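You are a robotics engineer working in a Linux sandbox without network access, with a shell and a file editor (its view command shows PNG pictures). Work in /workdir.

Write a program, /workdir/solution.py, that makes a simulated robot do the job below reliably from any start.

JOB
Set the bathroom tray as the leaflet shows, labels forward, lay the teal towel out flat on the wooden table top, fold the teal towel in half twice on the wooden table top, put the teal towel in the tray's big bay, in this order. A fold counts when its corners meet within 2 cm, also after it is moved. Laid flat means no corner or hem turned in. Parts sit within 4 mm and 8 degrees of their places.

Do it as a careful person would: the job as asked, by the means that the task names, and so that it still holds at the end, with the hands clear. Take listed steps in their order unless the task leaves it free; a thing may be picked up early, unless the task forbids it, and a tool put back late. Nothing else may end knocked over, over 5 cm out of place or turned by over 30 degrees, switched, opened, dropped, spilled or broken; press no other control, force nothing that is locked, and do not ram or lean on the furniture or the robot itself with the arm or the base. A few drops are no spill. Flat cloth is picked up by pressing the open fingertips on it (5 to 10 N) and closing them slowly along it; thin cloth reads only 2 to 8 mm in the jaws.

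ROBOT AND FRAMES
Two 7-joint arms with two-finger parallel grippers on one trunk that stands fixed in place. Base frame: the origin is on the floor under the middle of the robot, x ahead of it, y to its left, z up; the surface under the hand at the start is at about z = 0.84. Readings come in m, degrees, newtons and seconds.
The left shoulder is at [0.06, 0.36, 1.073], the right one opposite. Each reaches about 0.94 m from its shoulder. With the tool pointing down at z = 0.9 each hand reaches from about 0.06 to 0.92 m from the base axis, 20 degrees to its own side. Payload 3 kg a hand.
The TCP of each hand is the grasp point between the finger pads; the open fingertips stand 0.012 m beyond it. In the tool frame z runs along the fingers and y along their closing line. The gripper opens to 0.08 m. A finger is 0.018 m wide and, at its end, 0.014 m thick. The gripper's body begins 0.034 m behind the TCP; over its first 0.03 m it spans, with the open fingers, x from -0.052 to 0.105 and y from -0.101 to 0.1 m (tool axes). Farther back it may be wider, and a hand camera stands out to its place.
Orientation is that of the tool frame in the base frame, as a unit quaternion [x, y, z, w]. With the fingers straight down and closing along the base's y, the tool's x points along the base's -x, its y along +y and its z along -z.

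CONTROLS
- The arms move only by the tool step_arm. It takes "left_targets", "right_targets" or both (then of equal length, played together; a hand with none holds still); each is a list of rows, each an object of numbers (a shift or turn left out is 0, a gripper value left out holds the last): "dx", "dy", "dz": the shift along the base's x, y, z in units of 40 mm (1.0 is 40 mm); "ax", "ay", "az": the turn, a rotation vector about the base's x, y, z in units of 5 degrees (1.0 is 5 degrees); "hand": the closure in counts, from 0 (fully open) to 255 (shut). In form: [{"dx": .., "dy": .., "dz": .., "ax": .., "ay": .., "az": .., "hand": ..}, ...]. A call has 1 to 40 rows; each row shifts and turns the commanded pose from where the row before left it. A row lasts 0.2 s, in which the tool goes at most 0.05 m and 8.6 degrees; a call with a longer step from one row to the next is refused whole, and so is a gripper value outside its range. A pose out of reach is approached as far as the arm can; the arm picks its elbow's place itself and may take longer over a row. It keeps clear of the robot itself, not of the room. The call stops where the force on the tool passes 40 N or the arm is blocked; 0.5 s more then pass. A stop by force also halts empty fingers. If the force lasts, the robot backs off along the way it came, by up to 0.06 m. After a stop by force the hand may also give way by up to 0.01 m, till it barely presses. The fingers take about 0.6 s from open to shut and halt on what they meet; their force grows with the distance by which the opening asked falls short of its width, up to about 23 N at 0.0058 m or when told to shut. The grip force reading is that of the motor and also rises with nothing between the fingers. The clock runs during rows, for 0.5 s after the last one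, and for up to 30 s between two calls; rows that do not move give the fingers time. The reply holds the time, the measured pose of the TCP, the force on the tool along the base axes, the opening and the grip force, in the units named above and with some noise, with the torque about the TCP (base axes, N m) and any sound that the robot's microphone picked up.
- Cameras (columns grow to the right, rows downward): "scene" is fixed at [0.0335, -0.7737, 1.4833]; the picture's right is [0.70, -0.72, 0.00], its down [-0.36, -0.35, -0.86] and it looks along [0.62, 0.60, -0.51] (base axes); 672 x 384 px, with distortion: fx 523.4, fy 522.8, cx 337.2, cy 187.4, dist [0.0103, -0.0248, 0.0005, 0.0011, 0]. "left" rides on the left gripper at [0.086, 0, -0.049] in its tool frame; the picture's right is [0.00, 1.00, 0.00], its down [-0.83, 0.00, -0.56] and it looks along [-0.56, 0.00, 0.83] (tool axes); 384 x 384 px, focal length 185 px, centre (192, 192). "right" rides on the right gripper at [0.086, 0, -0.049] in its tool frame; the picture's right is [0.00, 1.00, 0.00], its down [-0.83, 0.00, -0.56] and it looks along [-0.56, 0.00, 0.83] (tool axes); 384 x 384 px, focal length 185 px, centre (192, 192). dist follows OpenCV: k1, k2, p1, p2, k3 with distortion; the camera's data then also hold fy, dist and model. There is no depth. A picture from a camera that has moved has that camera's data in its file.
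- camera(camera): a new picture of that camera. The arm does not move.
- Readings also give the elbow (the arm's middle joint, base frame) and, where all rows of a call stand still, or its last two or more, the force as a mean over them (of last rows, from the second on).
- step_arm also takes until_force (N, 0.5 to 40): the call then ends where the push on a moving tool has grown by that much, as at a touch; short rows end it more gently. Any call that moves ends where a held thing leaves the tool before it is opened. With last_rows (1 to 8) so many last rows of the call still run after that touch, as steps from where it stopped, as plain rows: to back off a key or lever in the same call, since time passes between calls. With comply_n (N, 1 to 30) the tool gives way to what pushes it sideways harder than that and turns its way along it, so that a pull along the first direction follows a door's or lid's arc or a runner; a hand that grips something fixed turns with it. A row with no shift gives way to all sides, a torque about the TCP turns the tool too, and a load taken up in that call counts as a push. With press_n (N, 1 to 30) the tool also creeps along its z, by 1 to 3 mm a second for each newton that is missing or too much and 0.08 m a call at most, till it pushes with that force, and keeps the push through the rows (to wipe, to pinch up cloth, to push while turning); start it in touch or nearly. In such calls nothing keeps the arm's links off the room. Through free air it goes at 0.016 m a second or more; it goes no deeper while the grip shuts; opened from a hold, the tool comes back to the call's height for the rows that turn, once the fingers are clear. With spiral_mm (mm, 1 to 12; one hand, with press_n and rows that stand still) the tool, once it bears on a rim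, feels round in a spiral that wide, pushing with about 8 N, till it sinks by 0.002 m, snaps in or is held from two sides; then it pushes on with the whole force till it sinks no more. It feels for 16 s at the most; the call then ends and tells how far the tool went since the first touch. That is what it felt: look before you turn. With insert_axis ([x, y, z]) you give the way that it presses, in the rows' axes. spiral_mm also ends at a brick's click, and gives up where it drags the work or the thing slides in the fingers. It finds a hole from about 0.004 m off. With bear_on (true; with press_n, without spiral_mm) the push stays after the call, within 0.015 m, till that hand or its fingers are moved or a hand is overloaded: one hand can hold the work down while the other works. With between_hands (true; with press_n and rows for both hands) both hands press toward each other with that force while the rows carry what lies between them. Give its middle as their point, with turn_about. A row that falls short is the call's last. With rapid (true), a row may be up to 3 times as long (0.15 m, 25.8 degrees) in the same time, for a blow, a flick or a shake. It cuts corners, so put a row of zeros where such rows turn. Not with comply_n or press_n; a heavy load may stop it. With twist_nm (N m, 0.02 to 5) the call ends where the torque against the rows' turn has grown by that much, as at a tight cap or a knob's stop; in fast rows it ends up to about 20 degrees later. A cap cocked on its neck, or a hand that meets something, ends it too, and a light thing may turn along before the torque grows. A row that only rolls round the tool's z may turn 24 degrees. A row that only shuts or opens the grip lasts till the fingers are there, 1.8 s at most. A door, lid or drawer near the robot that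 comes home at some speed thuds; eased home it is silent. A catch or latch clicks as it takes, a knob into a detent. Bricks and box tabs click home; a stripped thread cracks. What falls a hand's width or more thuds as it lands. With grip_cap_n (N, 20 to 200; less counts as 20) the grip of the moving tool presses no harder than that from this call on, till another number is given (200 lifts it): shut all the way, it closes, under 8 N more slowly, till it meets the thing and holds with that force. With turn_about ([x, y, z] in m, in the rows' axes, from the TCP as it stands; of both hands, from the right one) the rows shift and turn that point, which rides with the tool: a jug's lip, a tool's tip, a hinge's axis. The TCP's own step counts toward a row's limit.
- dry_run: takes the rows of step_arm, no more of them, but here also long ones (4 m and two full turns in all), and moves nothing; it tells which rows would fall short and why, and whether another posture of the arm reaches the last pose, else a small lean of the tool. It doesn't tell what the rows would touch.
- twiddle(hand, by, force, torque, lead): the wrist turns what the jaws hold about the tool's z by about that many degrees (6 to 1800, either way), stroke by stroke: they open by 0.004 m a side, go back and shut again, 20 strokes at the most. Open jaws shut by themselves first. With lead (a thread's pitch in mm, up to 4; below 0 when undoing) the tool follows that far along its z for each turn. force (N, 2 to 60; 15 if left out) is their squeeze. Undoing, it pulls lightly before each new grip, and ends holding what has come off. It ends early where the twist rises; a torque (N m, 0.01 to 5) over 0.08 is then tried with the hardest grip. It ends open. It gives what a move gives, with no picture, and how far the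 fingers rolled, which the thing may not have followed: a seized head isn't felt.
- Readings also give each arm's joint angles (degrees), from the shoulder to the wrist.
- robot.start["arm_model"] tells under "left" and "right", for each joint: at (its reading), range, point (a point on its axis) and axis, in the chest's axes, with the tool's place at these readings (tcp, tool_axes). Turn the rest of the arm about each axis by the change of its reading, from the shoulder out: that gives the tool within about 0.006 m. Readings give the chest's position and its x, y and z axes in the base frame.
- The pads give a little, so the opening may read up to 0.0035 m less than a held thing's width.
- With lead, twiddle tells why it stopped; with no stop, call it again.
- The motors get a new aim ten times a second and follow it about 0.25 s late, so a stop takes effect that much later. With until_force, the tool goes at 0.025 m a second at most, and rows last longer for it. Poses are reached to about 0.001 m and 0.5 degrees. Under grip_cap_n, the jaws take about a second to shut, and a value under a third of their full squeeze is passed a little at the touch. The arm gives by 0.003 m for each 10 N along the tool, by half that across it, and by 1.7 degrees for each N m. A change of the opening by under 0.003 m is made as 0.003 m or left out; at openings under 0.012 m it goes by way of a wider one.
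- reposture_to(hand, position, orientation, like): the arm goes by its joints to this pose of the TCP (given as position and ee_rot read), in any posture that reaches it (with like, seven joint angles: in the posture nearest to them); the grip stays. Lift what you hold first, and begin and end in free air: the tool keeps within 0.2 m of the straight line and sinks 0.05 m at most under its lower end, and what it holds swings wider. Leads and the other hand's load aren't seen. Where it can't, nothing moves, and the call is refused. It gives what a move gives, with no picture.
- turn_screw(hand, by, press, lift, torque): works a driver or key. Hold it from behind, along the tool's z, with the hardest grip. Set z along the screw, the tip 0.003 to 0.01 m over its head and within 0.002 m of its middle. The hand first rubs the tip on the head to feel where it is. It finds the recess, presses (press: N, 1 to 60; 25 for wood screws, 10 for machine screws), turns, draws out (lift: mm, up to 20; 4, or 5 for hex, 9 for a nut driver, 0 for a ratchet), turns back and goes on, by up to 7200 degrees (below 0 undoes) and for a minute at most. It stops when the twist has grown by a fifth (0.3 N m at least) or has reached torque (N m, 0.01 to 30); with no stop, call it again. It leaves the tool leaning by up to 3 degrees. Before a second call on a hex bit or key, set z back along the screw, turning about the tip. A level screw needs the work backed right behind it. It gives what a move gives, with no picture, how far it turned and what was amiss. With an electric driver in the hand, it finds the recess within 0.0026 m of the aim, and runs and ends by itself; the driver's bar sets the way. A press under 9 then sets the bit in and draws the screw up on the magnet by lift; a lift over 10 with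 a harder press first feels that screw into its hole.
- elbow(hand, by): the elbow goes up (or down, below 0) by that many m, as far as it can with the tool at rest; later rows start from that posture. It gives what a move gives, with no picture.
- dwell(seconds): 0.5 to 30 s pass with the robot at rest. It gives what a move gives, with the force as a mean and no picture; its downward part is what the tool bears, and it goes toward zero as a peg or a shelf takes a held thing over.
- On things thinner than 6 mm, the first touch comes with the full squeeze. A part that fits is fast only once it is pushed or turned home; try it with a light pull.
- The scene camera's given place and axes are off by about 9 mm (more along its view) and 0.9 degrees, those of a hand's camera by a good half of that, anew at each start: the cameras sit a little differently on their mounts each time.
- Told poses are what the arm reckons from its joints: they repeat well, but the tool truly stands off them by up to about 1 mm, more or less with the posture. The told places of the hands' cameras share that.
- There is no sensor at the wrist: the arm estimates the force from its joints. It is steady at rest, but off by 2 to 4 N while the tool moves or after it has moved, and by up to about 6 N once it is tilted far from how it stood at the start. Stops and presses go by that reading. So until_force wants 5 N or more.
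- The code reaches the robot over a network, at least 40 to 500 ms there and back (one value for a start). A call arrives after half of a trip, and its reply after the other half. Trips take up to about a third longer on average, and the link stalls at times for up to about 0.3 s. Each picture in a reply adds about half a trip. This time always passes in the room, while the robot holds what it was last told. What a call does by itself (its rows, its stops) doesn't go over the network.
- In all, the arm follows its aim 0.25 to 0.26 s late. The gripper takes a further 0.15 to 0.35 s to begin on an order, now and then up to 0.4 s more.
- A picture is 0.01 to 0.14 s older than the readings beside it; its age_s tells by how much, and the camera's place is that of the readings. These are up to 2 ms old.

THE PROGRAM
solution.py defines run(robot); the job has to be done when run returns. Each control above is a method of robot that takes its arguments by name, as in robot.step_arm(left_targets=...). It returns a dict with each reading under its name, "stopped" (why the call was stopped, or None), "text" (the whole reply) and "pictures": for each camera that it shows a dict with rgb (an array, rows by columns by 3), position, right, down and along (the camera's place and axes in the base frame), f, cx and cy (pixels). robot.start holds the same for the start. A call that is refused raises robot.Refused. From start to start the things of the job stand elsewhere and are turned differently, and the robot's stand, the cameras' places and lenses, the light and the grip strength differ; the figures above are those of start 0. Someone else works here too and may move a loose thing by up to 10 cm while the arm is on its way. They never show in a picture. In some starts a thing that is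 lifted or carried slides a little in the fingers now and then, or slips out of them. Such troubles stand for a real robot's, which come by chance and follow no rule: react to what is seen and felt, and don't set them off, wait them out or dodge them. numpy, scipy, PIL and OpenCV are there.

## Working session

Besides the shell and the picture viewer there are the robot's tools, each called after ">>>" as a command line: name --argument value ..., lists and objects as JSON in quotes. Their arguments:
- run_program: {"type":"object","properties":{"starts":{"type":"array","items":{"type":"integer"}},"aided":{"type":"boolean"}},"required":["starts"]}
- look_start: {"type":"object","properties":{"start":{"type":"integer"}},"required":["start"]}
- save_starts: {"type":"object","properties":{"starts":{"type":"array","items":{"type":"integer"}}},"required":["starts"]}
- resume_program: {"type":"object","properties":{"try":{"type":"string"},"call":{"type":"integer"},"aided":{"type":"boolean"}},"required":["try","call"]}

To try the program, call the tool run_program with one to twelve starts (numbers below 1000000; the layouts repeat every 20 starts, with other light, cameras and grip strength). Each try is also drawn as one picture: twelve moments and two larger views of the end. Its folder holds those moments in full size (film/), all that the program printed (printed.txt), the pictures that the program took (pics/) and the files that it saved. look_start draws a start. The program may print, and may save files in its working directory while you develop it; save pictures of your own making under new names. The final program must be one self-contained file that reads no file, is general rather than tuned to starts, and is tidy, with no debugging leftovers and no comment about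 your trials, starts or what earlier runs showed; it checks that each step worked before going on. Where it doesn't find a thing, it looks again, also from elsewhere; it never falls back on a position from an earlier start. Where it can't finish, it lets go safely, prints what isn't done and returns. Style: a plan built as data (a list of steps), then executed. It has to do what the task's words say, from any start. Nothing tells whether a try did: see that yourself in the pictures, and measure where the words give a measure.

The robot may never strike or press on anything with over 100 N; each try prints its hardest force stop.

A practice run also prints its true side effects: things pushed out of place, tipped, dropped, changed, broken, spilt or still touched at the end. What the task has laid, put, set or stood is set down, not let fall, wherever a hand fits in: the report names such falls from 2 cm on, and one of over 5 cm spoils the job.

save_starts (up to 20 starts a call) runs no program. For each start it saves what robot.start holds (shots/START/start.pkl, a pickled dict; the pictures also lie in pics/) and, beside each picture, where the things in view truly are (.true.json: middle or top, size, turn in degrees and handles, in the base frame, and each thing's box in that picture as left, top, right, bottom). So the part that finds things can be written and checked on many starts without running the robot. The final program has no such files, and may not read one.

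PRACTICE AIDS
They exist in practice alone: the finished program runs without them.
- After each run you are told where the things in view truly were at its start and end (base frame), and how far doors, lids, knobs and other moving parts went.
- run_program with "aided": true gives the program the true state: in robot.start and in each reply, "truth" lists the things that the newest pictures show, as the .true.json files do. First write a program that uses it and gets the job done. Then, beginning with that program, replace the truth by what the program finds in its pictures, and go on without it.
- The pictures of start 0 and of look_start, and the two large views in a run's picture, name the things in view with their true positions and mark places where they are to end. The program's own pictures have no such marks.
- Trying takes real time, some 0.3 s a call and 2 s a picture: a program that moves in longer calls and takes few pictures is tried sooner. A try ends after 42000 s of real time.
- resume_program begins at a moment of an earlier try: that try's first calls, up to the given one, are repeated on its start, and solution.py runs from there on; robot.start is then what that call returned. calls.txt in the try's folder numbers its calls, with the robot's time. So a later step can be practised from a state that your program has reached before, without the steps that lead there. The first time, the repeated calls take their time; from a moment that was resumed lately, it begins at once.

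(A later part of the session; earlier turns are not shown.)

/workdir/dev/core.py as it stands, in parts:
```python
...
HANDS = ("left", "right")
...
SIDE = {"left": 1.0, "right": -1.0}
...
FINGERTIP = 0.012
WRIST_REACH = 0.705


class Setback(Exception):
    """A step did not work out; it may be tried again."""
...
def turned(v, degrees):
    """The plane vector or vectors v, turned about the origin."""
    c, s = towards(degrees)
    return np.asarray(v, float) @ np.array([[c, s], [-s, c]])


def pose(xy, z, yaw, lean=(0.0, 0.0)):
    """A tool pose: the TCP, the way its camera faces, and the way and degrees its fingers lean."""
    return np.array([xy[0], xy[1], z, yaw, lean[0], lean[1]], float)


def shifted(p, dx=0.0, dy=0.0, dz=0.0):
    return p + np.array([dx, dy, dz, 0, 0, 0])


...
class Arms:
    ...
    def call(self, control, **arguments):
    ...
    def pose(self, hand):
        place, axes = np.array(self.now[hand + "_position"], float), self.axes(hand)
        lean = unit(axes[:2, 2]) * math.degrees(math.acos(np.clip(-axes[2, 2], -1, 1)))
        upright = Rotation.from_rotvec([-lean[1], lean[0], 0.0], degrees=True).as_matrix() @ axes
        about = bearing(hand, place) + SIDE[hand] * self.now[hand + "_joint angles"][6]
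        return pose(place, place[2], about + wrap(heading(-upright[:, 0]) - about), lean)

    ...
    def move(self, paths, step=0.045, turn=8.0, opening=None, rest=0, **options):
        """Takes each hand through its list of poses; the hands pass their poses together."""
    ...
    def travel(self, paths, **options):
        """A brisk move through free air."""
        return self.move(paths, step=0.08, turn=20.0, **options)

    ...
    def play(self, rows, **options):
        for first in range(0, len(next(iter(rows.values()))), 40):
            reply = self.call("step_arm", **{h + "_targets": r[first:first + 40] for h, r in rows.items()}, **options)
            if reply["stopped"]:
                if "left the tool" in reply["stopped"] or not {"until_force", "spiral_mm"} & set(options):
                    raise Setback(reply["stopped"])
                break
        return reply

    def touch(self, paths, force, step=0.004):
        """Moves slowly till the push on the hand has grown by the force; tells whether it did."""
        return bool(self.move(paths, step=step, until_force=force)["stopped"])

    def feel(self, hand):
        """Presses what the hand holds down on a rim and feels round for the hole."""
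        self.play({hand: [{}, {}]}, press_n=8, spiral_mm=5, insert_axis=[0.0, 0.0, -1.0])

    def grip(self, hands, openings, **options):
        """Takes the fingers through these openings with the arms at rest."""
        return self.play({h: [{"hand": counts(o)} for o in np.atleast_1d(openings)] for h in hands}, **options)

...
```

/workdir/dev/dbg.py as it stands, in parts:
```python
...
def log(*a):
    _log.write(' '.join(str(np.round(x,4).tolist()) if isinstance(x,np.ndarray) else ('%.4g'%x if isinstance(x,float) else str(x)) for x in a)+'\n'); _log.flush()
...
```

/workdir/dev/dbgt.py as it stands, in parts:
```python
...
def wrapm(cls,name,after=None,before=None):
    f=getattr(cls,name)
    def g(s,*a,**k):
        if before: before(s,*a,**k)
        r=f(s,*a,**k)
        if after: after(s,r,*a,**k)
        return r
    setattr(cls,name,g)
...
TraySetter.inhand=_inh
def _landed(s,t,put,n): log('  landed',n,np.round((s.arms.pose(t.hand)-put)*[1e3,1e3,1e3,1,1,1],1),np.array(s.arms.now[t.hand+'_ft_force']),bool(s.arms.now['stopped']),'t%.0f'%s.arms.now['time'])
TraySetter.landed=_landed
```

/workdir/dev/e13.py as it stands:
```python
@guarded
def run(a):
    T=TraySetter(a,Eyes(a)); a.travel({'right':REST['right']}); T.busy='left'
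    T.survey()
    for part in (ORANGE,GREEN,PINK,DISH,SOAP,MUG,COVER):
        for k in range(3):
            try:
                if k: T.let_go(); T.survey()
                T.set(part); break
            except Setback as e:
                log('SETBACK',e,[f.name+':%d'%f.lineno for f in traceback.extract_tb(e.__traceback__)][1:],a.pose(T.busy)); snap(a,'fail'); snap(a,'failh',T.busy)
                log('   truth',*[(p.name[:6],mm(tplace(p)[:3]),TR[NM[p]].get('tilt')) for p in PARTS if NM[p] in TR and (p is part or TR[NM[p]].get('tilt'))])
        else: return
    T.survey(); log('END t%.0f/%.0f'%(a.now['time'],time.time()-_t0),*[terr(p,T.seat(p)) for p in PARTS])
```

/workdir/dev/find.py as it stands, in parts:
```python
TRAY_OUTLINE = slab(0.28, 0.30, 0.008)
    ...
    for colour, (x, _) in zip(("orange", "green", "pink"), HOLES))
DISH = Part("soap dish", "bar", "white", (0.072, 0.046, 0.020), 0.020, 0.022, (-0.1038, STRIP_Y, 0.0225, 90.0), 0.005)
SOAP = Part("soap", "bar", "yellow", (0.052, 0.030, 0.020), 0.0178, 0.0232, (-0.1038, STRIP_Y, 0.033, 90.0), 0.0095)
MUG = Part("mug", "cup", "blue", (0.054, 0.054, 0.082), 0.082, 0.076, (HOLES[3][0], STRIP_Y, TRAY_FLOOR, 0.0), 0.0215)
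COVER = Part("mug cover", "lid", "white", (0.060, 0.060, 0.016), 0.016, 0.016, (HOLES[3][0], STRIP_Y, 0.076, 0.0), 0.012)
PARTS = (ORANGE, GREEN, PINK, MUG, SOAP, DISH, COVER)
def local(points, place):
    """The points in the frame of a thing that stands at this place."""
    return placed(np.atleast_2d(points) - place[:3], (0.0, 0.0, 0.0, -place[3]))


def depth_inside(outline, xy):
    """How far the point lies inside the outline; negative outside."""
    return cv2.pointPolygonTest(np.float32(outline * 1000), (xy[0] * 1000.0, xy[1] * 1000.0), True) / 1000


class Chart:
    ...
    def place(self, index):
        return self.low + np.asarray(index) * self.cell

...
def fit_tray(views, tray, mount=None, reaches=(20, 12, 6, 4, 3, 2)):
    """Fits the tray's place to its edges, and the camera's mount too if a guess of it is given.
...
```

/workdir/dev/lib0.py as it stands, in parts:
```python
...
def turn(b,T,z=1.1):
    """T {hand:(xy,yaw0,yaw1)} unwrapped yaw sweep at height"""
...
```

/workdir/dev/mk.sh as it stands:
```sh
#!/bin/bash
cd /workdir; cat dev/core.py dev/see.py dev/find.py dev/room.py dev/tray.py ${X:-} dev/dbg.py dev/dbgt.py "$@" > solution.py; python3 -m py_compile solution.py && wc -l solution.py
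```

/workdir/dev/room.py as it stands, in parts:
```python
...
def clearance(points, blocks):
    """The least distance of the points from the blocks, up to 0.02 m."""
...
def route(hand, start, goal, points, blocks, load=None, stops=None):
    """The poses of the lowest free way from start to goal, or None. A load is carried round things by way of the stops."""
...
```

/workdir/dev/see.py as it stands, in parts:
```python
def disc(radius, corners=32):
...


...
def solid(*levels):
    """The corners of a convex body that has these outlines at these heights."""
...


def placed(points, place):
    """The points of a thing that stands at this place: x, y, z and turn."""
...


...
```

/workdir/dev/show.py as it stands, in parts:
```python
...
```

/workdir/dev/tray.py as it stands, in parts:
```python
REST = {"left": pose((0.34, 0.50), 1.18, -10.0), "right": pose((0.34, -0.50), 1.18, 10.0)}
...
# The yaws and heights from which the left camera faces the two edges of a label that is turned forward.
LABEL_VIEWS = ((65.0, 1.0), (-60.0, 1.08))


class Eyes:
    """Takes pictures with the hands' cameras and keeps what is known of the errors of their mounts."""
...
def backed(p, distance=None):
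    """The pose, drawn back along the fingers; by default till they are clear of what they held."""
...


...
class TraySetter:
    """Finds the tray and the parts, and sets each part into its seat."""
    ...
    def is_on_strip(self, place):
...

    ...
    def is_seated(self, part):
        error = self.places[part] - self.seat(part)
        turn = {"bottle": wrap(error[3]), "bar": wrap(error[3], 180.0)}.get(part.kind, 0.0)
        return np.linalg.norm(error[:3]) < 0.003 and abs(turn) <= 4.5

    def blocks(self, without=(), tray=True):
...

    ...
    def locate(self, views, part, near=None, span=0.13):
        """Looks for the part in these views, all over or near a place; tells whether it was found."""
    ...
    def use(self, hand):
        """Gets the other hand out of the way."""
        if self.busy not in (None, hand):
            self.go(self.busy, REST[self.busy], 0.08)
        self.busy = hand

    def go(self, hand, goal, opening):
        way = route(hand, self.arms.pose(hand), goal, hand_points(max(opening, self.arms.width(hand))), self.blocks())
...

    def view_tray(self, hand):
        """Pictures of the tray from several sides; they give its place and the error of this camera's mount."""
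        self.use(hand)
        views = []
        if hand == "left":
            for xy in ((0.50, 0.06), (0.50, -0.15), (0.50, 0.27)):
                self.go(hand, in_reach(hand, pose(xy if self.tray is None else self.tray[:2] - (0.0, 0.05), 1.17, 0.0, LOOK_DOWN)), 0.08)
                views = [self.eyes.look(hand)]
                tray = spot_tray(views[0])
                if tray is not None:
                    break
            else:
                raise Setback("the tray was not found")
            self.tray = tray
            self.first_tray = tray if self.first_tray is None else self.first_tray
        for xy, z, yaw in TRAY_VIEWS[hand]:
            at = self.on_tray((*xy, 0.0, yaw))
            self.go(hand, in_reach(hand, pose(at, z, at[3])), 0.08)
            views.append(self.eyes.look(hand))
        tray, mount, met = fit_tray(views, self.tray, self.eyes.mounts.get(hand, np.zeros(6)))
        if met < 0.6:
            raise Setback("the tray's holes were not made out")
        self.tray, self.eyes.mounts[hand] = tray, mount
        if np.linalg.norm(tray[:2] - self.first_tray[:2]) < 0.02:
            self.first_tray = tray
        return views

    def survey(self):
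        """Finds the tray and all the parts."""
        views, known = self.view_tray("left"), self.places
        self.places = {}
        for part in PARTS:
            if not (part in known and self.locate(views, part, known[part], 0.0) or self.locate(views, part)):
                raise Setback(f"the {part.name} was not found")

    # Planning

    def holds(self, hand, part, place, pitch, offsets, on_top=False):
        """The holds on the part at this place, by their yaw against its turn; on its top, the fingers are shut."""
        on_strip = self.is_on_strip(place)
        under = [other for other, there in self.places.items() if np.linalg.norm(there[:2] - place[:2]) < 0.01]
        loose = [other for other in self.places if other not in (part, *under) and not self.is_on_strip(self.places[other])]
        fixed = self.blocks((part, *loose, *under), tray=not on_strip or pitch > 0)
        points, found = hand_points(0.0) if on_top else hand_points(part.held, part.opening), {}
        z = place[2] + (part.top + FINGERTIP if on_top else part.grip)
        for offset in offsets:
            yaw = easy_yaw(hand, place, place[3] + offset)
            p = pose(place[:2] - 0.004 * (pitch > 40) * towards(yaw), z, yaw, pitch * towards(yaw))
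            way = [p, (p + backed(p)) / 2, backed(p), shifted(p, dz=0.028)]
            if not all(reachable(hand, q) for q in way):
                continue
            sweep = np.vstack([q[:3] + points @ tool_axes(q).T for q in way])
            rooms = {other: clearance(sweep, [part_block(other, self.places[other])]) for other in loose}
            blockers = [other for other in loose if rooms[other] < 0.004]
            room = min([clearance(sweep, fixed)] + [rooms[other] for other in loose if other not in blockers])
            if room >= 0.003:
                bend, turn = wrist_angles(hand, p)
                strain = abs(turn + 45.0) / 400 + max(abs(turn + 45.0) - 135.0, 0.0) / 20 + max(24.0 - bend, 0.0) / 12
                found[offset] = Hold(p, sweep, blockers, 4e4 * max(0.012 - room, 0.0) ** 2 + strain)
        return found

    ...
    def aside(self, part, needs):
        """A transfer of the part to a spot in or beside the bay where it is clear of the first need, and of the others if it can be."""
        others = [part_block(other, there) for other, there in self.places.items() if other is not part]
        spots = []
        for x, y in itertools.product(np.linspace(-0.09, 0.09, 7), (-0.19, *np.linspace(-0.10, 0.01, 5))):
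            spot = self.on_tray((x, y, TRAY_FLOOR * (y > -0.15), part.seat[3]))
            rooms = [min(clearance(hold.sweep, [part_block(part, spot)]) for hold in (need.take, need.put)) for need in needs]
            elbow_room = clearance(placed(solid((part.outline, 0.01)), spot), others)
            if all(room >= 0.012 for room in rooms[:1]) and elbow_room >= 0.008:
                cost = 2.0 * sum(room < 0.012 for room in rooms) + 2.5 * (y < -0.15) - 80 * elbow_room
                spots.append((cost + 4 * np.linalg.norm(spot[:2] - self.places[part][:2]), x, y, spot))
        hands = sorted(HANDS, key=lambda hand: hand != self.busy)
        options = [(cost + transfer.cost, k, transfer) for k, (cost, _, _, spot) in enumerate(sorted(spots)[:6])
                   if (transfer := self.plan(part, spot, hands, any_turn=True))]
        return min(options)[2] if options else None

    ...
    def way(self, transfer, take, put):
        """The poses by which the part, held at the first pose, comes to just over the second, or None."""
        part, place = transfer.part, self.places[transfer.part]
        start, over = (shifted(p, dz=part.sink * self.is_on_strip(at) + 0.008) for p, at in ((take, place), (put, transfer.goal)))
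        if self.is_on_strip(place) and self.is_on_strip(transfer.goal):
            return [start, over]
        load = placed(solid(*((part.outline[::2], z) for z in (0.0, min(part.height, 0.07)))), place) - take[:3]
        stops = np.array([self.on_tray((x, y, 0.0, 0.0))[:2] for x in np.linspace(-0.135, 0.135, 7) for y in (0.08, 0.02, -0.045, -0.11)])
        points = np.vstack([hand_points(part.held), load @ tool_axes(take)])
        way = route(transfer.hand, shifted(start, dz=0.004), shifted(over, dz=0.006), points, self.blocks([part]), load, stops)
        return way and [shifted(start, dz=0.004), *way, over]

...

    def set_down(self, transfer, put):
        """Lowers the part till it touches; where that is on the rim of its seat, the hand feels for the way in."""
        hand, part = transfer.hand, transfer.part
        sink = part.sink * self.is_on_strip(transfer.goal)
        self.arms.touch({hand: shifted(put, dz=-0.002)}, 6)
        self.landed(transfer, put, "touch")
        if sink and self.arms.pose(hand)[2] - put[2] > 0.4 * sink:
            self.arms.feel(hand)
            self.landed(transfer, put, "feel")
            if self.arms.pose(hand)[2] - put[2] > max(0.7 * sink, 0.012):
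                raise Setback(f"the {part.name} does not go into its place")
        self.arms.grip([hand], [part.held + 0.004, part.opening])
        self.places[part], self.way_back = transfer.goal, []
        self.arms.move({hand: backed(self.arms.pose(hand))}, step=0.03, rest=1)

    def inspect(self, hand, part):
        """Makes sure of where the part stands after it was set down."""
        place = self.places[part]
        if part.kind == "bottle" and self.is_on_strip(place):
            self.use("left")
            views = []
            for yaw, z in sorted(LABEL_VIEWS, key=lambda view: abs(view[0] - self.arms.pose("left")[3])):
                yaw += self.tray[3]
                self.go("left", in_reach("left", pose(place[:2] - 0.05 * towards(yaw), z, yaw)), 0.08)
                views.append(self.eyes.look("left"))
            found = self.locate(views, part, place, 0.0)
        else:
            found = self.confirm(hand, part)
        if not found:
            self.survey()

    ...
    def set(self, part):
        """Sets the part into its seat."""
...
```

```bash
cd /workdir; for s in 8 28 48 68; do echo "## $s"; grep -v "JOINTS\| loc \|inhand\|took" runs/024_start$s/log.txt | cut -c1-250 | head -42; done
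```

```text
## 8
tray left [0.4543, 0.0602, 0.84, 0.5162] [-0.0035, 0.0035, 0.0103, 0.0112, -0.0111, 0.0036]
   unseen
tray right [0.4564, 0.0595, 0.84, 0.0718] [-0.0068, 0.0011, 0.0025, 0.0061, -0.0002, 0.0005]
   unseen
   unseen
t40 TRANSFER left orange bottle cost 0.8 yaw 49->30 lean 0 to (26 99 6)
  landed (3, 0) [3.7, -0.6, 23.6, -0.1, -0.0, 0.1] [-1.7, -2.0, 0.0] True t54
   NOTE ['the left tool went since the first touch: [-0.0054, -0.0004, -0.0019]'] w 0.0214 0.08
  landed feel [-1.7, -0.9, 21.5, -0.7, 0.1, -0.4] [0.1, -3.6, 8.4] False t72
    part (-2 0 -21) -15 TILT5 tray [0.455, 0.06, 0.855] -90 w 0.0214
  landed (-2, 3) [-2.4, 3.1, 22.6, -0.2, 0.1, -0.2] [-0.4, -2.1, 1.6] True t76
   NOTE ['the left tool went since the first touch: [0.0027, -0.0035, -0.0221]', 'stopped in row 2 (left hand): it sank and bears again, or is held from two sides; the commanded pose is now the measured one'] w 0.0214 0.08
  landed feel [0.5, -0.6, 0.1, -0.1, -0.3, -0.1] [-0.3, -2.0, 1.0] True t88
    part (0 0 0) -15 TILT1 tray [0.455, 0.06, 0.855] -90 w 0.0214
  landed (0, -4.5) [0.8, -4.8, 22.0, 0.1, 0.1, 0.0] [0.1, -0.6, -1.6] True t92
   NOTE ['the left tool went since the first touch: [0.0035, 0.0046, -0.0014]'] w 0.0214 0.08
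  landed feel [4.4, -0.1, 20.7, -0.1, -0.1, -0.1] [-3.3, -1.0, 7.5] False t110
    part (-3 2 -22) -16 TILT4 tray [0.455, 0.06, 0.855] -90 w 0.0214
  landed touch [-0.0, 0.6, 20.6, 0.1, 0.1, 0.0] [-0.2, -0.5, -0.7] True t114
   NOTE ['the left tool went since the first touch: [0.003, 0.0003, -0.0213]', 'stopped in row 2 (left hand): it sank and bears again, or is held from two sides; the commanded pose is now the measured one'] w 0.0214 0.08
  landed feel [3.3, 0.9, -0.8, 0.1, 0.7, 0.5] [-0.2, -1.1, -0.4] True t125
   unseen
t141 TRANSFER right orange bottle cost 8.6 yaw 18->0 lean 45 to (110 99 6)
  landed (3, 0) [2.3, 0.1, 0.3, 0.1, 0.3, -0.1] [-1.3, 0.7, 4.2] False t154
   NOTE ['the right tool went since the first touch: [-0.0045, 0.0006, 0.0005]'] w 0.08 0.0214
  landed feel [-2.0, 0.8, 0.8, -0.1, 0.7, -0.6] [5.4, -5.8, 10.3] False t171
    part (2 0 0) -13 TILT2 tray [0.456, 0.059, 0.855] -90 w 0.0214
  landed (-2, 3) [-1.2, 1.6, 22.3, 0.1, -0.1, 0.3] [-0.7, 0.3, -0.4] True t176
   NOTE ['the right tool went since the first touch: [-0.0054, 0.0, 0.0006]'] w 0.08 0.0214
  landed feel [-6.9, 1.6, 1.4, 0.2, 0.3, -0.2] [4.5, -4.0, 8.2] False t194
    part (4 -1 -1) -17 TILT5 tray [0.456, 0.059, 0.855] -90 w 0.0214
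  landed (0, -4.5) [0.4, -3.8, 22.5, 0.1, 0.0, -0.1] [-0.3, 0.6, 1.2] True t199
   NOTE ['the right tool went since the first touch: [0.0029, 0.0058, -0.0011]'] w 0.08 0.0214
  landed feel [3.4, 2.3, 21.4, 2.5, -0.1, 2.4] [-4.4, -0.5, 6.7] False t216
    part (-5 -2 -21) -20 TILT3 tray [0.456, 0.059, 0.855] -90 w 0.0214
  landed touch [-0.3, 0.3, 21.5, 0.1, 0.3, 0.3] [3.2, 0.4, 2.1] True t220
   NOTE ['the right tool went since the first touch: [-0.0004, -0.0048, 0.0002]'] w 0.08 0.0214
  landed feel [-0.7, -4.6, 21.3, 1.0, 0.5, 1.9] [4.1, 7.9, 6.8] False t238
SETBACK the orange bottle does not go into its place ['set:1203', 'trial:1288', 'set_down:1161'] [0.3397, 0.4994, 1.1793, -9.9842, -0.1984, 0.3625] [0.5615, 0.1535, 0.9609, 1.1185, 45.5178, 1.974]
## 28
tray left [0.4543, 0.0604, 0.84, 0.1731] [-0.0011, -0.0004, 0.0066, 0.0025, -0.002, -0.0001]
t20 TRANSFER left green bottle cost 0.9 yaw 53->-60 lean 0 to (90 10 6)
  landed touch [0.1, -0.1, 0.0, 0.1, 0.0, -0.2] [0.0, -0.1, 0.8] True t37
t44 TRANSFER left mug cost 0.0 yaw -75->-75 lean 0 to (90 10 6)
   NOTE ['stopped in row 12 (left hand): the force on the tool passed its limit at 40 N (the readings are from after the stop); the commanded pose is now the measured one'] w 0.0539 0.08
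SETBACK stopped in row 12 (left hand): the force on the tool passed its limit at 40 N (the readings are from after the stop); the commanded pose is now the measured one ['set:1203', 'carry:1136', 'move:160', 'play:177'] [0.5477, 0.0692, 1.0111, -75.0
## 48
tray left [0.4563, 0.0606, 0.84, 0.22] [-0.0018, -0.0011, -0.0036, -0.0035, -0.0016, -0.001]
   unseen
tray right [0.4561, 0.0613, 0.84, 0.1896] [0.0017, -0.0032, 0.0096, 0.002, -0.0001, -0.0088]
t30 TRANSFER right mug cost 0.3 yaw 60->60 lean 0 to (-28 98 6)
  landed (3, 0) [3.1, 0.3, 0.3, 0.1, -0.1, 0.1] [-0.6, -0.1, 1.5] True t44
   NOTE ['the right tool went since the first touch: [-0.0069, 0.0, -0.0011]'] w 0.08 0.053
  landed feel [-3.9, 0.0, -0.9, 0.7, 0.0, -0.3] [1.7, -3.1, 7.1] False t61
    part (5 1 0) tray [0.453, 0.061, 0.855] -90 w 0.053
  landed (-2, 3) [-1.0, 2.5, 16.6, 0.1, -0.1, -0.1] [-0.2, -1.6, -1.4] True t65
   NOTE ['the right tool went since the first touch: [-0.0042, -0.004, -0.0011]'] w 0.08 0.0527
  landed feel [-5.7, -0.9, -1.7, 0.6, 0.5, -0.1] [5.0, -4.8, 7.9] False t84
    part (7 3 0) TILT1 tray [0.452, 0.061, 0.855] -90 w 0.0527
  landed (0, -4.5) [0.3, -4.0, 20.1, -0.2, 0.0, 0.0] [-0.7, 0.2, 0.7] True t88
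   NOTE ['the right tool went since the first touch: [0.0055, 0.0003, -0.0011]'] w 0.08 0.0527
  landed feel [5.7, -3.7, 18.8, -1.6, 0.5, 0.5] [-1.1, 1.9, 7.7] False t106
    part (-5 5 -22) TILT1 tray [0.449, 0.061, 0.855] -89 w 0.0527
  landed touch [-1.0, 0.4, 18.6, 0.2, 0.0, 0.2] [0.6, -1.7, 1.2] True t109
   NOTE ['the right tool went since the first touch: [-0.0044, 0.0004, -0.022]', 'stopped in row 2 (right hand): it sank and bears again, or is held from two sides; the commanded pose is now the measured one'] w 0.08 0.0527
  landed feel [-5.4, 1.0, -3.1, 0.1, -0.7, -0.6] [0.3, -2.0, 1.3] True t119
t125 TRANSFER right mug cost 0.0 yaw 90->90 lean 0 to (-28 98 6)
  landed (3, 0) [3.3, 0.2, 22.0, -0.0, 0.2, -0.1] [0.2, -1.3, 0.0] True t137
   NOTE ['the right tool went since the first touch: [-0.0002, -0.0052, -0.0011]'] w 0.08 0.0527
  landed feel [3.0, -5.1, 20.8, 1.3, 0.8, 0.7] [3.2, 3.0, 8.4] False t154
    part (-3 6 -22) TILT1 tray [0.449, 0.061, 0.855] -89 w 0.0527
  landed (-2, 3) [-1.9, 3.8, 20.7, -0.2, 0.2, 0.0] [1.3, -1.4, 0.4] True t158
   NOTE ['the right tool went since the first touch: [-0.0042, -0.0007, -0.0216]', 'stopped in row 2 (right hand): it sank and bears again, or is held from two sides; the commanded pose is now the measured one'] w 0.08 0.0527
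  landed feel [-6.3, 2.4, -1.0, -1.2, -0.7, -0.6] [0.2, -2.4, -0.1] True t168
    part (7 0 -1) TILT2 tray [0.449, 0.061, 0.855] -89 w 0.0527
  landed (0, -4.5) [0.1, -5.0, 20.2, -0.2, -0.1, 0.1] [0.2, -1.1, 0.6] True t172
   NOTE ['the right tool went since the first touch: [-0.0062, -0.0001, -0.0217]', 'stopped in row 2 (right hand): it sank and bears again, or is held from two sides; the commanded pose is now the measured one'] w 0.08 0.0527
  landed feel [-6.2, -5.2, -1.3, 0.6, -1.1, -0.1] [0.5, -0.6, 0.9] True t187
    part (7 4 -2) TILT4 tray [0.449, 0.061, 0.855] -89 w 0.0527
  landed touch [-0.3, 0.6, 19.4, -0.4, 0.1, -0.1] [0.5, -1.2, -0.1] True t191
   NOTE ['the right tool went since the first touch: [-0.006, -0.0008, -0.0231]', 'stopped in row 2 (right hand): it sank and bears again, or is held from two sides; the commanded pose is now the measured one'] w 0.08 0.0527
  landed feel [-6.4, -0.0, -3.7, 0.5, -0.1, 0.6] [0.1, -0.7, 0.5] True t206
t212 TRANSFER right mug cost 0.0 yaw 90->90 lean 0 to (-28 98 6)
  landed (3, 0) [3.0, 0.5, 21.8, 0.1, 0.2, 0.0] [-0.1, -1.7, 0.5] True t223
   NOTE ['the right tool went since the first touch: [-0.005, 0.003, -0.0002]'] w 0.08 0.0527
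  landed feel [-2.2, 3.6, 21.7, -0.0, -0.1, -0.2] [-0.4, -4.4, 7.0] False t240
    part (3 -1 -22) tray [0.449, 0.06, 0.855] -89 w 0.0527
  landed (-2, 3) [-2.1, 3.7, 21.6, -0.1, -0.0, 0.2] [0.6, -0.9, -0.5] True t244
   NOTE ['the right tool went since the first touch: [-0.004, -0.0033, -0.0221]', 'stopped in row 2 (right hand): it sank and bears again, or is held from two sides; the commanded pose is now the measured one'] w 0.08 0.0527
## 68
tray left [0.4552, 0.0604, 0.84, 0.2206] [0.0024, -0.0054, -0.0067, -0.0009, -0.0077, 0.0005]
   unseen
t23 TRANSFER left green bottle cost 1.0 yaw 50->-60 lean 0 to (90 10 6)
  landed touch [0.1, -0.9, 0.0, -0.3, 0.0, 0.3] [-1.4, 0.7, 0.1] True t40
t46 TRANSFER left mug cost 0.0 yaw -75->-75 lean 0 to (90 10 6)
   NOTE ['stopped in row 12 (left hand): the force on the tool passed its limit at 56 N (the readings are from after the stop); the commanded pose is now the measured one'] w 0.0538 0.08
SETBACK stopped in row 12 (left hand): the force on the tool passed its limit at 56 N (the readings are from after the stop); the commanded pose is now the measured one ['set:1203', 'carry:1136', 'move:160', 'play:177'] [0.5489, 0.0679, 1.0182, -75.0
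```

```bash
cd /workdir
python3 - <<'E'
s=open('dev/core.py').read()
s=s.replace(s[s.index("    def feel(self"):s.index("    def grip(self")],"")
s=s.replace('''not {"until_force", "spiral_mm"} & set(options)''','''"until_force" not in options''')
s=s.replace('''    def grip(self, hands''','''    def rest(self, hand):
        """Sets the elbow right again where it has wandered; the hand has to be at its resting place."""
        like = np.multiply(REST_JOINTS, [SIDE[hand], 1, SIDE[hand], 1, SIDE[hand], 1, SIDE[hand]])
        if np.abs(self.now[hand + "_joint angles"] - like).max() > 45.0:
            self.call("reposture_to", hand=hand, position=list(self.now[hand + "_position"]),
                      orientation=list(self.now[hand + "_ee_rot"]), like=like.tolist())

    def grip(self, hands''')
open('dev/core.py','w').write(s)
E
grep -h "JOINTS" runs/023_*/log.txt | cut -c1-90 | head -5; cat > dev/e17.py <<'E'
@guarded
def run(a):
    a.travel(REST)
    for h in HANDS: log(h,a.now[h+'_joint angles'],a.now[h+'_elbow'])
E
cat dev/e15.py; cat runs/022*/log.txt | cut -c1-250 | head -12
```

```text
   JOINTS right [-79.8, -48.2, 125.0, 105.8, 17.3, 10.6, 37.3]
   JOINTS right [-83.3, -48.3, 128.2, 104.7, 17.2, 7.9, 34.8]
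   JOINTS right [-88.3, -51.3, 131.6, 100.1, 17.8, 8.1, 34.1]
   JOINTS right [-88.0, -51.3, 131.4, 100.2, 17.8, 8.1, 34.1]
   JOINTS right [-100.4, -55.4, 134.4, 83.9, 18.5, 15.7, 30.1]
@guarded
def run(a):
    def st(tag,r=None): log(tag,a.pose('left'),np.array(a.now['left_joint angles']),np.array(a.now['left_elbow']),np.array(a.now['left_ft_force']),a.now['time'])
    st('start'); log(a.now['text'][:1500])
    yaw=15.0; at=pose(np.array([0.5817,0.2104])-0.004*towards(yaw),0.938,yaw,45*towards(yaw))
    a.move({'left':[backed(at,0.04),backed(at,0.028)]},step=0.03); st('b28'); log(a.now['text'][:1500])
    for d in (0.023,0.018,0.013,0.008,0.003):
        r=a.move({'left':backed(at,d)},step=0.0051); st('b%.3f'%d)
start [0.5512, 0.202, 0.9656, 14.5422, 43.4454, 11.4678] [31.0, -1.8, -13.4, 143.3, -94.2, 22.6, 118.2] [0.13, 0.34, 1.3911] [1.2, 3.2, 3.3] 45.9
time: 45.9
left_position: [0.5512, 0.202, 0.9656]
left_ee_rot: [-0.117, 0.917, 0.05, 0.379]
left_ft_force: [1.2, 3.2, 3.3]
left_moment: [-0.23, 0.42, -0.31]
left_width: 0.0394
left_gripper_force: 0.0
left_joint angles: [31.0, -1.8, -13.4, 143.3, -94.2, 22.6, 118.2]
left_elbow: [0.13, 0.34, 1.3911]
right_position: [0.3398, -0.4999, 1.1798]
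right_ee_rot: [-0.087, 0.996, 0.001, -0.001]
```

```bash
cd /workdir; python3 - <<'E'
s=open('dev/core.py').read()
old=s[s.index("    def rest(self"):s.index("    def grip(self")]
s=s.replace(old,'''    def straighten(self, hand):
        """At the hand's resting place, brings its elbow back up where it has wandered."""
        if np.abs(np.subtract(self.now[hand + "_joint angles"], REST_JOINTS)).max() > 30.0:
            self.call("reposture_to", hand=hand, position=list(self.now[hand + "_position"]),
                      orientation=list(self.now[hand + "_ee_rot"]), like=REST_JOINTS)

''')
s=s.replace("WRIST_REACH = 0.705\n","WRIST_REACH = 0.705\nREST_JOINTS = [-26.0, -45.0, 0.0, 142.0, 0.0, 83.0, -36.0]\n")
open('dev/core.py','w').write(s)

s=open('dev/tray.py').read()
old=s[s.index("    def set_down(self"):s.index("    def inspect(self")]
new='''    def lower(self, hand, put, start):
        """Lowers the part from so high over the pose till it touches, and tells how high that was."""
        here = self.arms.pose(hand)
        self.arms.move({hand: [shifted(here, dz=put[2] + start - here[2]), shifted(put, dz=start)]}, step=0.012)
        self.arms.touch({hand: shifted(put, dz=-0.002)}, 6)
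        self.landed(put, hand)
        return self.arms.pose(hand)[2] - put[2]

    def set_down(self, transfer, put):
        """Sets the part down. Where it meets the rim of its seat, it is tried a little to each side in turn."""
        hand, part = transfer.hand, transfer.part
        sink = part.sink * self.is_on_strip(transfer.goal)
        heights, nudges = [self.lower(hand, put, sink + CARRY_GAP)], iter(NUDGES)
        start = heights[0] + 0.004 + sink * (sink < 0.015)
        while sink and min(heights) > 0.6 * sink and np.ptp(heights) < 0.6 * sink:
            nudge = next(nudges, None)
            if nudge is None:
                raise Setback(f"the {part.name} does not go into its place")
            heights.append(self.lower(hand, shifted(put, *nudge), start))
        if heights[-1] > heights[0]:
            self.lower(hand, put, start)
        self.arms.grip([hand], [part.held + 0.004, part.opening])
        self.places[part], self.way_back = transfer.goal, []
        self.arms.move({hand: backed(self.arms.pose(hand))}, step=0.03, rest=1)

'''
s=s.replace(old,new)
s=s.replace('''LABEL_VIEWS = ((65.0, 1.0), (-60.0, 1.08))
''','''LABEL_VIEWS = ((65.0, 1.0), (-60.0, 1.08))
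CARRY_GAP = 0.013
NUDGES = np.vstack([disc(0.0023, 6), turned(disc(0.004, 6), 30.0), disc(0.0048, 6)])
''')
s=s.replace("start, over = (shifted(p, dz=part.sink * self.is_on_strip(at) + 0.008)","start, over = (shifted(p, dz=part.sink * self.is_on_strip(at) + CARRY_GAP)")
s=s.replace("way = [p, (p + backed(p)) / 2, backed(p), shifted(p, dz=0.028)]","way = [p, (p + backed(p)) / 2, backed(p), shifted(p, dz=0.034)]")
s=s.replace('''way = route(transfer.hand, shifted(start, dz=0.004), shifted(over, dz=0.006), points, self.blocks([part]), load, stops)
        return way and [shifted(start, dz=0.004), *way, over]''','''way = route(transfer.hand, start, shifted(over, dz=0.004), points, self.blocks([part]), load, stops)
        return way and [start, *way, over]''')
s=s.replace('''elbow_room = clearance(placed(solid((part.outline, 0.01)), spot), others)''','''elbow_room = clearance(placed(solid((part.outline, 0.01), (part.outline / 3, 0.01)), spot), others)''')
s=s.replace('''        return np.linalg.norm(error[:3]) < 0.003 and abs(turn) <= 4.5''','''        return np.linalg.norm(error[:3]) < (0.003 if part is SOAP else 0.0045) and abs(turn) <= 4.5''')
s=s.replace('''            self.go(self.busy, REST[self.busy], 0.08)
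        self.busy = hand
''','''            self.go(self.busy, REST[self.busy], 0.08)
            self.arms.straighten(self.busy)
        self.busy = hand
''')
old=s[s.index("        tray, mount, met = fit_tray(views"):s.index("    # Planning")]
new='''        if hand in self.eyes.mounts:
            tray = fit_tray(views, self.tray)[0]
            moved = np.linalg.norm((tray - known)[:2]) > 0.002 or abs(tray[3] - known[3]) > 0.8
            self.tray = tray if moved else known
            return views
        tray, mount, met = fit_tray(views, self.tray, np.zeros(6))
        if met < 0.6:
            raise Setback("the tray's holes were not made out")
        self.tray, self.eyes.mounts[hand] = tray, mount
        if np.linalg.norm(tray[:2] - self.first_tray[:2]) < 0.02:
            self.first_tray = tray
        return views

    def survey(self):
        """Finds the tray and all the parts; those that stood on the tray are first sought where it has taken them."""
        before = self.tray
        views, known = self.view_tray("left"), self.places
        for place in known.values():
            on_tray = local(place[:3], before)[0]
            if depth_inside(TRAY_OUTLINE, on_tray) > 0.0:
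                place[:] = self.on_tray((*on_tray, place[3] - before[3]))
        covered = [part for part, top in ((DISH, SOAP), (MUG, COVER)) if top in known and self.is_seated(top)]
        self.places = {part: known[part] for part in covered}
        try:
            for part in PARTS:
                if not (part in covered or part in known and self.locate(views, part, known[part], 0.0) or self.locate(views, part)):
                    raise Setback(f"the {part.name} was not found")
        finally:
            self.places = known | self.places

'''
s=s.replace(old,new)
s=s.replace('''        self.use(hand)
        views = []
        if hand == "left":''','''        self.use(hand)
        views, known = [], self.tray
        if hand == "left":''')
open('dev/tray.py','w').write(s)
s=open('dev/find.py').read()
s=s.replace('(0.072, 0.046, 0.020), 0.020, 0.022,','(0.072, 0.046, 0.020), 0.020, 0.0212,')
open('dev/find.py','w').write(s)
s=open('dev/dbgt.py').read()
s=s[:s.index("def _landed")]+'''def _landed(s,put,hand): log('  landed',np.round((put-s._put)[:2]*1e3,1),np.round((s.arms.pose(hand)-put)[2]*1e3,1))
TraySetter.landed=_landed
wrapm(TraySetter,'carry',lambda s,r,t: setattr(s,'_put',r))
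wrapm(Arms,'straighten',lambda s,r,h: s._j!=s.now[h+'_joint angles'] and log('  straighten',h,s._j,s.now[h+'_joint angles']),lambda s,h: setattr(s,'_j',s.now[h+'_joint angles']))
'''
open('dev/dbgt.py','w').write(s)
E
dev/mk.sh dev/e13.py; cat dev/t_plan.py; time OMP_NUM_THREADS=1 python3 dev/t_plan.py 2>&1 | cut -c1-200 | tail -24
```

```text
1323 solution.py
import os,sys,json,time; os.makedirs('/tmp/m_start0',exist_ok=True); os.chdir('/tmp/m_start0')
exec(open('/workdir/solution.py').read())
def one(L):
    TR.clear()
    for c in ['scene','right','left']:
        for t in json.load(open(f'/workdir/shots/{L}/pics/000_{c}.true.json'))['things']: TR[t['name']]=t
    T=TraySetter(type('A',(),dict(pose=staticmethod(lambda h:REST[h]))),None); T.tray=T.first_tray=np.r_[np.array(TR['wooden table top']['top'][:2])+[-0.24,0.41] if 'wooden table top' in TR else np.array(TR['teal towel']['centre'][:2])+[-.006,.397],TABLE,0]; T.places={p:tplace(p) for p in PARTS}; T.busy='left'; o='%d '%L; t0=time.time()
    try:
      for part in (ORANGE,GREEN,PINK,DISH,SOAP,MUG,COVER):
        for i in range(8):
            if T.is_seated(part): break
            t=T.next_transfer(part); T.busy=t.hand; p=t.part
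            w=[t.put.pose] if t.slides else T.way(t,t.take.pose,t.put.pose); T.places[p]=t.goal
            o+='|%s%s%s %.0f>%.0f/%.0f c%.1f h%s'%(t.hand[0],p.name[:2]+p.name[-1],'' if T.is_on_strip(t.goal) else '~' if t.slides else '*',t.take.pose[3],t.put.pose[3],np.linalg.norm(t.take.pose[4:]),t.cost,'NONE' if w is None else '%.0f'%((max(q[2] for q in w)-p.grip-TABLE)*1e3))
    except Setback as e: o+=' !!'+str(e)
    return o+' %.1fs'%(time.time()-t0)
import multiprocessing as mp
for o in mp.Pool(2).map(one,[int(a) for a in sys.argv[1:]] or range(20)): print(o)
0 |lore 45>15/0 c1.0 h44|lgre* -80>-45/0 c0.5 h39|rore 15>15/50 c7.9 h40|lgre 45>45/0 c1.1 h44|rgre 15>15/25 c2.7 h40|lpie 5>-15/0 c0.7 h44|lmug* -60>-60/0 c0.2 h23|rsoh -10>90/0 c2.6 h44|rsop 78>90/0
1 |lore -194>45/0 c2.0 h93|lpie* -92>45/0 c1.1 h23|lmug* -51>-60/0 c0.3 h37|rore 90>90/50 c5.0 h40|rgre 86>-15/0 c2.1 h44|lgre 15>15/25 c1.9 h40|lpie -15>-15/0 c0.6 h44|rsoh -10>90/0 c2.6 h44|rsop 78>
2 |lore 45>15/0 c1.1 h44|lgre* -80>-45/0 c0.5 h37|lpie* -25>-45/0 c0.4 h23|lmug* -88>-90/0 c0.3 h37|rore 90>90/50 c3.8 h40|lgre -15>-15/0 c0.6 h113|lgre 15>15/25 c1.9 h40|lpie -15>-15/0 c0.6 h44|rsoh 
3 |rore 137>45/0 c2.0 h53|rgre* 216>45/0 c2.0 h39|rpie* 65>45/0 c0.3 h37|rore 105>105/50 c5.3 h40|lgre -15>-15/0 c0.6 h79|lgre 15>15/25 c1.9 h40|lpie -15>-15/0 c0.6 h44|lmug* -75>-75/0 c0.2 h23|rsoh -
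4 |lore 45>15/0 c1.1 h44|lpie* -25>-45/0 c0.4 h23|rore 105>105/50 c5.3 h40|lgre 7>45/0 c0.7 h53|lgre 15>15/25 c1.9 h40|lpie -15>-15/0 c0.6 h79|lmug* -75>-75/0 c0.2 h23|rsoh -10>90/0 c2.5 h44|rsop 30>9
5 |lore 45>15/0 c1.1 h44|rore 15>15/50 c9.5 h40|lgre -121>45/0 c1.3 h53|lgre 15>15/25 c2.4 h40|lpie 5>-15/0 c0.7 h44|lmug* -77>-75/0 c0.2 h23|rsoh -10>90/0 c2.6 h44|rsop 78>90/0 c1.4 h60|rmug 45>45/0 
6 |lore 15>-15/0 c0.8 h44|lgre* -102>-45/0 c0.7 h37|rore 90>90/50 c3.8 h40|lgre -15>-15/0 c0.6 h44|lgre 15>15/25 c2.4 h40|lpie -216>30/0 c2.2 h53|rsoh -10>90/0 c2.6 h59|rsop 125>90/0 c0.7 h60|rmug 36>
7 |lore 15>-15/0 c0.8 h44|lgre* 51>-105/0 c1.6 h23|rore 105>105/50 c5.3 h40|lgre -15>-15/0 c0.6 h79|lgre 15>15/25 c1.9 h40|lpie -34>30/0 c0.9 h53|lmug* -75>-75/0 c0.2 h23|rsoh -10>90/0 c2.5 h44|rsop 7
8 |lore 45>15/0 c1.1 h44|lgre* 52>-60/0 c1.1 h39|lpie* -40>-60/0 c0.5 h37|rore 105>105/50 c5.3 h40|lgre -15>-15/0 c0.6 h79|lgre 15>15/25 c2.4 h40|lpie -15>-15/0 c0.6 h44|lmug* -75>-75/0 c0.2 h23|rsoh 
9 |lore -206>45/0 c2.1 h119|lgre* -98>-45/0 c0.6 h23|rore 90>90/50 c3.7 h40|lgre -15>-15/0 c0.6 h44|lgre 15>15/25 c2.2 h40|lpie -49>30/0 c0.9 h44|lmug* -76>-75/0 c0.2 h23|rsoh -10>90/0 c2.5 h44|rsop -
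10 |lore -174>45/0 c1.8 h53|rore 0>0/50 c9.1 h40|lgre 62>-15/0 c1.2 h44|rgre 15>15/25 c2.7 h40|lpie -122>30/0 c1.4 h99|lmug* -59>-60/0 c0.2 h23|rsoh -10>90/0 c2.6 h44|rsop 25>90/0 c0.5 h60|rmug 45>45/
11 |lore 15>-15/0 c0.8 h44|lpie* -69>-90/0 c0.7 h23|rore 105>105/50 c5.2 h40|lgre -90>45/0 c1.0 h53|lgre 15>15/25 c1.9 h40|lpie -15>-15/0 c0.6 h44|lmug* -80>-75/0 c0.3 h23|rsoh -10>90/0 c2.5 h44|rsop 
12 |lore 15>-15/0 c0.8 h99|lgre* -69>45/0 c0.9 h23|rore 105>105/50 c5.3 h40|lgre -15>-15/0 c0.6 h79|lgre 15>15/25 c1.9 h40|lpie -96>30/0 c1.1 h53|lmug* -75>-75/0 c0.2 h23|rsoh -10>90/0 c2.5 h44|rsop 7
13 |lore -3>45/0 c0.7 h53|lgre* -80>-45/0 c0.5 h39|lpie* -40>-60/0 c0.4 h23|rore 105>105/50 c5.2 h40|lgre -15>-15/0 c0.6 h44|lgre 15>15/25 c2.4 h40|lpie -30>-15/0 c2.0 h44|lpie 0>-15/0 c0.6 h40|lsoh~ 
14 |lore -76>45/0 c0.9 h53|lpie* -25>-45/0 c0.3 h23|rore 105>105/45 c7.3 h40|lgre 24>45/0 c0.8 h44|rgre 15>15/25 c2.7 h40|lpie -15>-15/0 c0.6 h79|lmug* -75>-75/0 c0.2 h23|rsoh -10>90/0 c2.6 h44|rsop -
15 |lore 45>15/0 c1.1 h44|lgre* -89>-90/0 c0.7 h39|lpie* -40>-60/0 c0.5 h37|rore 105>105/50 c5.3 h40|lgre -15>-15/0 c0.6 h79|lgre 15>15/25 c2.4 h40|lpie -15>-15/0 c0.6 h44|lmug* -75>-75/0 c0.2 h23|rso
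16 |lore 45>15/0 c1.2 h44|lpie* -25>-45/0 c0.4 h37|lmug* -45>-45/0 c0.4 h37|rore 90>90/50 c5.2 h40|lgre -152>30/0 c1.6 h44|lgre 15>15/25 c1.9 h40|lpie -15>-15/0 c0.6 h44|rsoh -10>90/0 c2.5 h44|rsop 78
17 |lore -27>-15/0 c0.6 h53|rore 15>15/50 c7.9 h40|lgre 51>-15/0 c1.1 h44|rgre 15>15/25 c2.7 h40|lpie 5>-15/0 c0.7 h44|lmug* -60>-60/0 c0.2 h23|rsoh -10>90/0 c2.6 h44|rsop 6>90/0 c0.5 h60|rmug 45>45/0
18 |lore -37>-15/0 c0.6 h53|rore 15>15/50 c7.9 h40|rgre 142>45/0 c2.0 h53|rgre 15>15/25 c2.7 h40|lpie 5>-15/0 c0.7 h44|lmug* -55>-60/0 c0.2 h23|rsoh -10>90/0 c2.6 h44|rsop 78>90/0 c1.4 h60|rmug 45>45/
19 |lore 45>15/0 c1.0 h44|rore 15>15/50 c7.9 h40|lgre -104>45/0 c1.1 h53|rgre 15>15/25 c2.7 h40|lpie 5>-15/0 c0.7 h44|lmug* -58>-60/0 c0.2 h23|rsoh -10>90/0 c2.6 h44|rsop 78>90/0 c1.4 h60|rmug 45>45/0
real	1m51.181s
user	3m26.362s
sys	0m0.801s
```

```bash
cd /workdir; OMP_NUM_THREADS=1 python3 dev/t_plan.py > v/plan.txt 2>&1; grep -c . v/plan.txt; grep -n '!!\|NONE\|Error' v/plan.txt | cut -c1-3; awk '{print $1, $NF, gsub(/\|/,"|")}' v/plan.txt | tr '\n' ';'; python3 dev/show.py v/a.png 1.3 3 runs/014_start35/s0*.png; ls runs/014_start35/ runs/017_start101 | head -60 | tr '\n' ' '; cat runs/014_start35/log.txt | cut -c1-220
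```

```text
20
0 10.3s 12;1 12.0s 12;2 14.3s 13;3 14.5s 13;4 8.7s 11;5 7.9s 11;6 9.8s 11;7 10.4s 12;8 13.3s 13;9 10.9s 12;10 8.5s 11;11 8.6s 11;12 11.1s 12;13 13.6s 15;14 9.3s 11;15 13.2s 13;16 11.5s 12;17 7.0s 10;18 7.6s 11;19 7.3s 11;runs/014_start35/: calls.txt film film.png log.txt pics printed.txt s01_stage1.png s02_flat.png s03_fold1.png s04_f2.png s05_fold2.png solution.py  runs/017_start101: H0.pkl H1.pkl H2.pkl H3.pkl H4.pkl H5.pkl H6.pkl H7.pkl L0.pkl L1.pkl L2.pkl L3.pkl R0.pkl R1.pkl R2.pkl R3.pkl S0.pkl S1.pkl S1l.pkl S2.pkl calls.txt film film.png log.txt pics printed.txt solution.py {'f1': (0.038, 0.03, 0.034, 1.0), 'f2': (0.045, 0.045, 0.045, 0.05, 1.0, 0)}
start t0/0 w 0.0801 0.0801 (591 -248 843) (517 -322 843) (339 -302 843) (519 -499 843) 0.35 0.909
look t30/246 w 0.0055 0.0497 (663 -453 843) (655 -156 845) (291 -129 860) (362 -348 851) 0.88 0.866
p2 t42/375 w 0.0055 0.0065 (665 -431 843) (653 -166 843) (290 -130 860) (362 -345 852) 0.86 0.866
   NOTE ["stopped in row 8 (right hand): the force on the tool changed by as much as was asked; the commanded pose now lies on the row's line, as far along as the tool got"]
stretch 0.3002 0.3657 True [-0.1, -4.1, 0.7] [0.3, 4.9, -1.1]
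hang t52/475 w 0.006 0.006 (329 -558 903) (343 -555 1165) (358 -165 1183) (314 -151 899) 0.11 1.183
laid t57/520 w 0.0055 0.006 (383 -559 843) (638 -545 857) (650 -163 870) (364 -143 843) 0.91 0.873
flat t64/557 w 0.0497 0.0502 (383 -559 843) (673 -546 843) (657 -141 848) (364 -143 843) 0.98 0.849
   plough (21 -1 1) (22 1 0) 0.0042 0.0065
f1 pinch t76/656 w 0.0042 0.0065 (416 -557 843) (673 -546 843) (656 -139 846) (397 -146 842) 0.93 0.86
f1 end t80/708 w 0.0042 0.0065 (636 -552 857) (675 -545 843) (659 -140 846) (620 -140 854) 0.51 0.879
fold1 t85/746 w 0.0499 0.0497 (675 -548 858) (675 -545 843) (659 -140 845) (657 -139 861) 0.51 0.861
GAPS 0-1 (0 -3) 3-2 (-2 1)
   plough (0 22 -1) 0.0086
f2 pinch t92/795 w 0.0499 0.0086 (670 -520 872) (665 -529 856) (658 -140 845) (656 -140 860) 0.47 0.872
f2 end t96/846 w 0.0499 0.0078 (658 -192 889) (651 -203 880) (657 -138 845) (657 -137 857) 0.26 0.897
fold2 t102/890 w 0.0499 0.0603 (655 -129 856) (657 -145 862) (657 -137 844) (658 -136 850) 0.26 0.876
GAPS 0-1 (-2 16) 3-2 (1 1) 0-3 (-3 7) 1-2 (0 -8)
```

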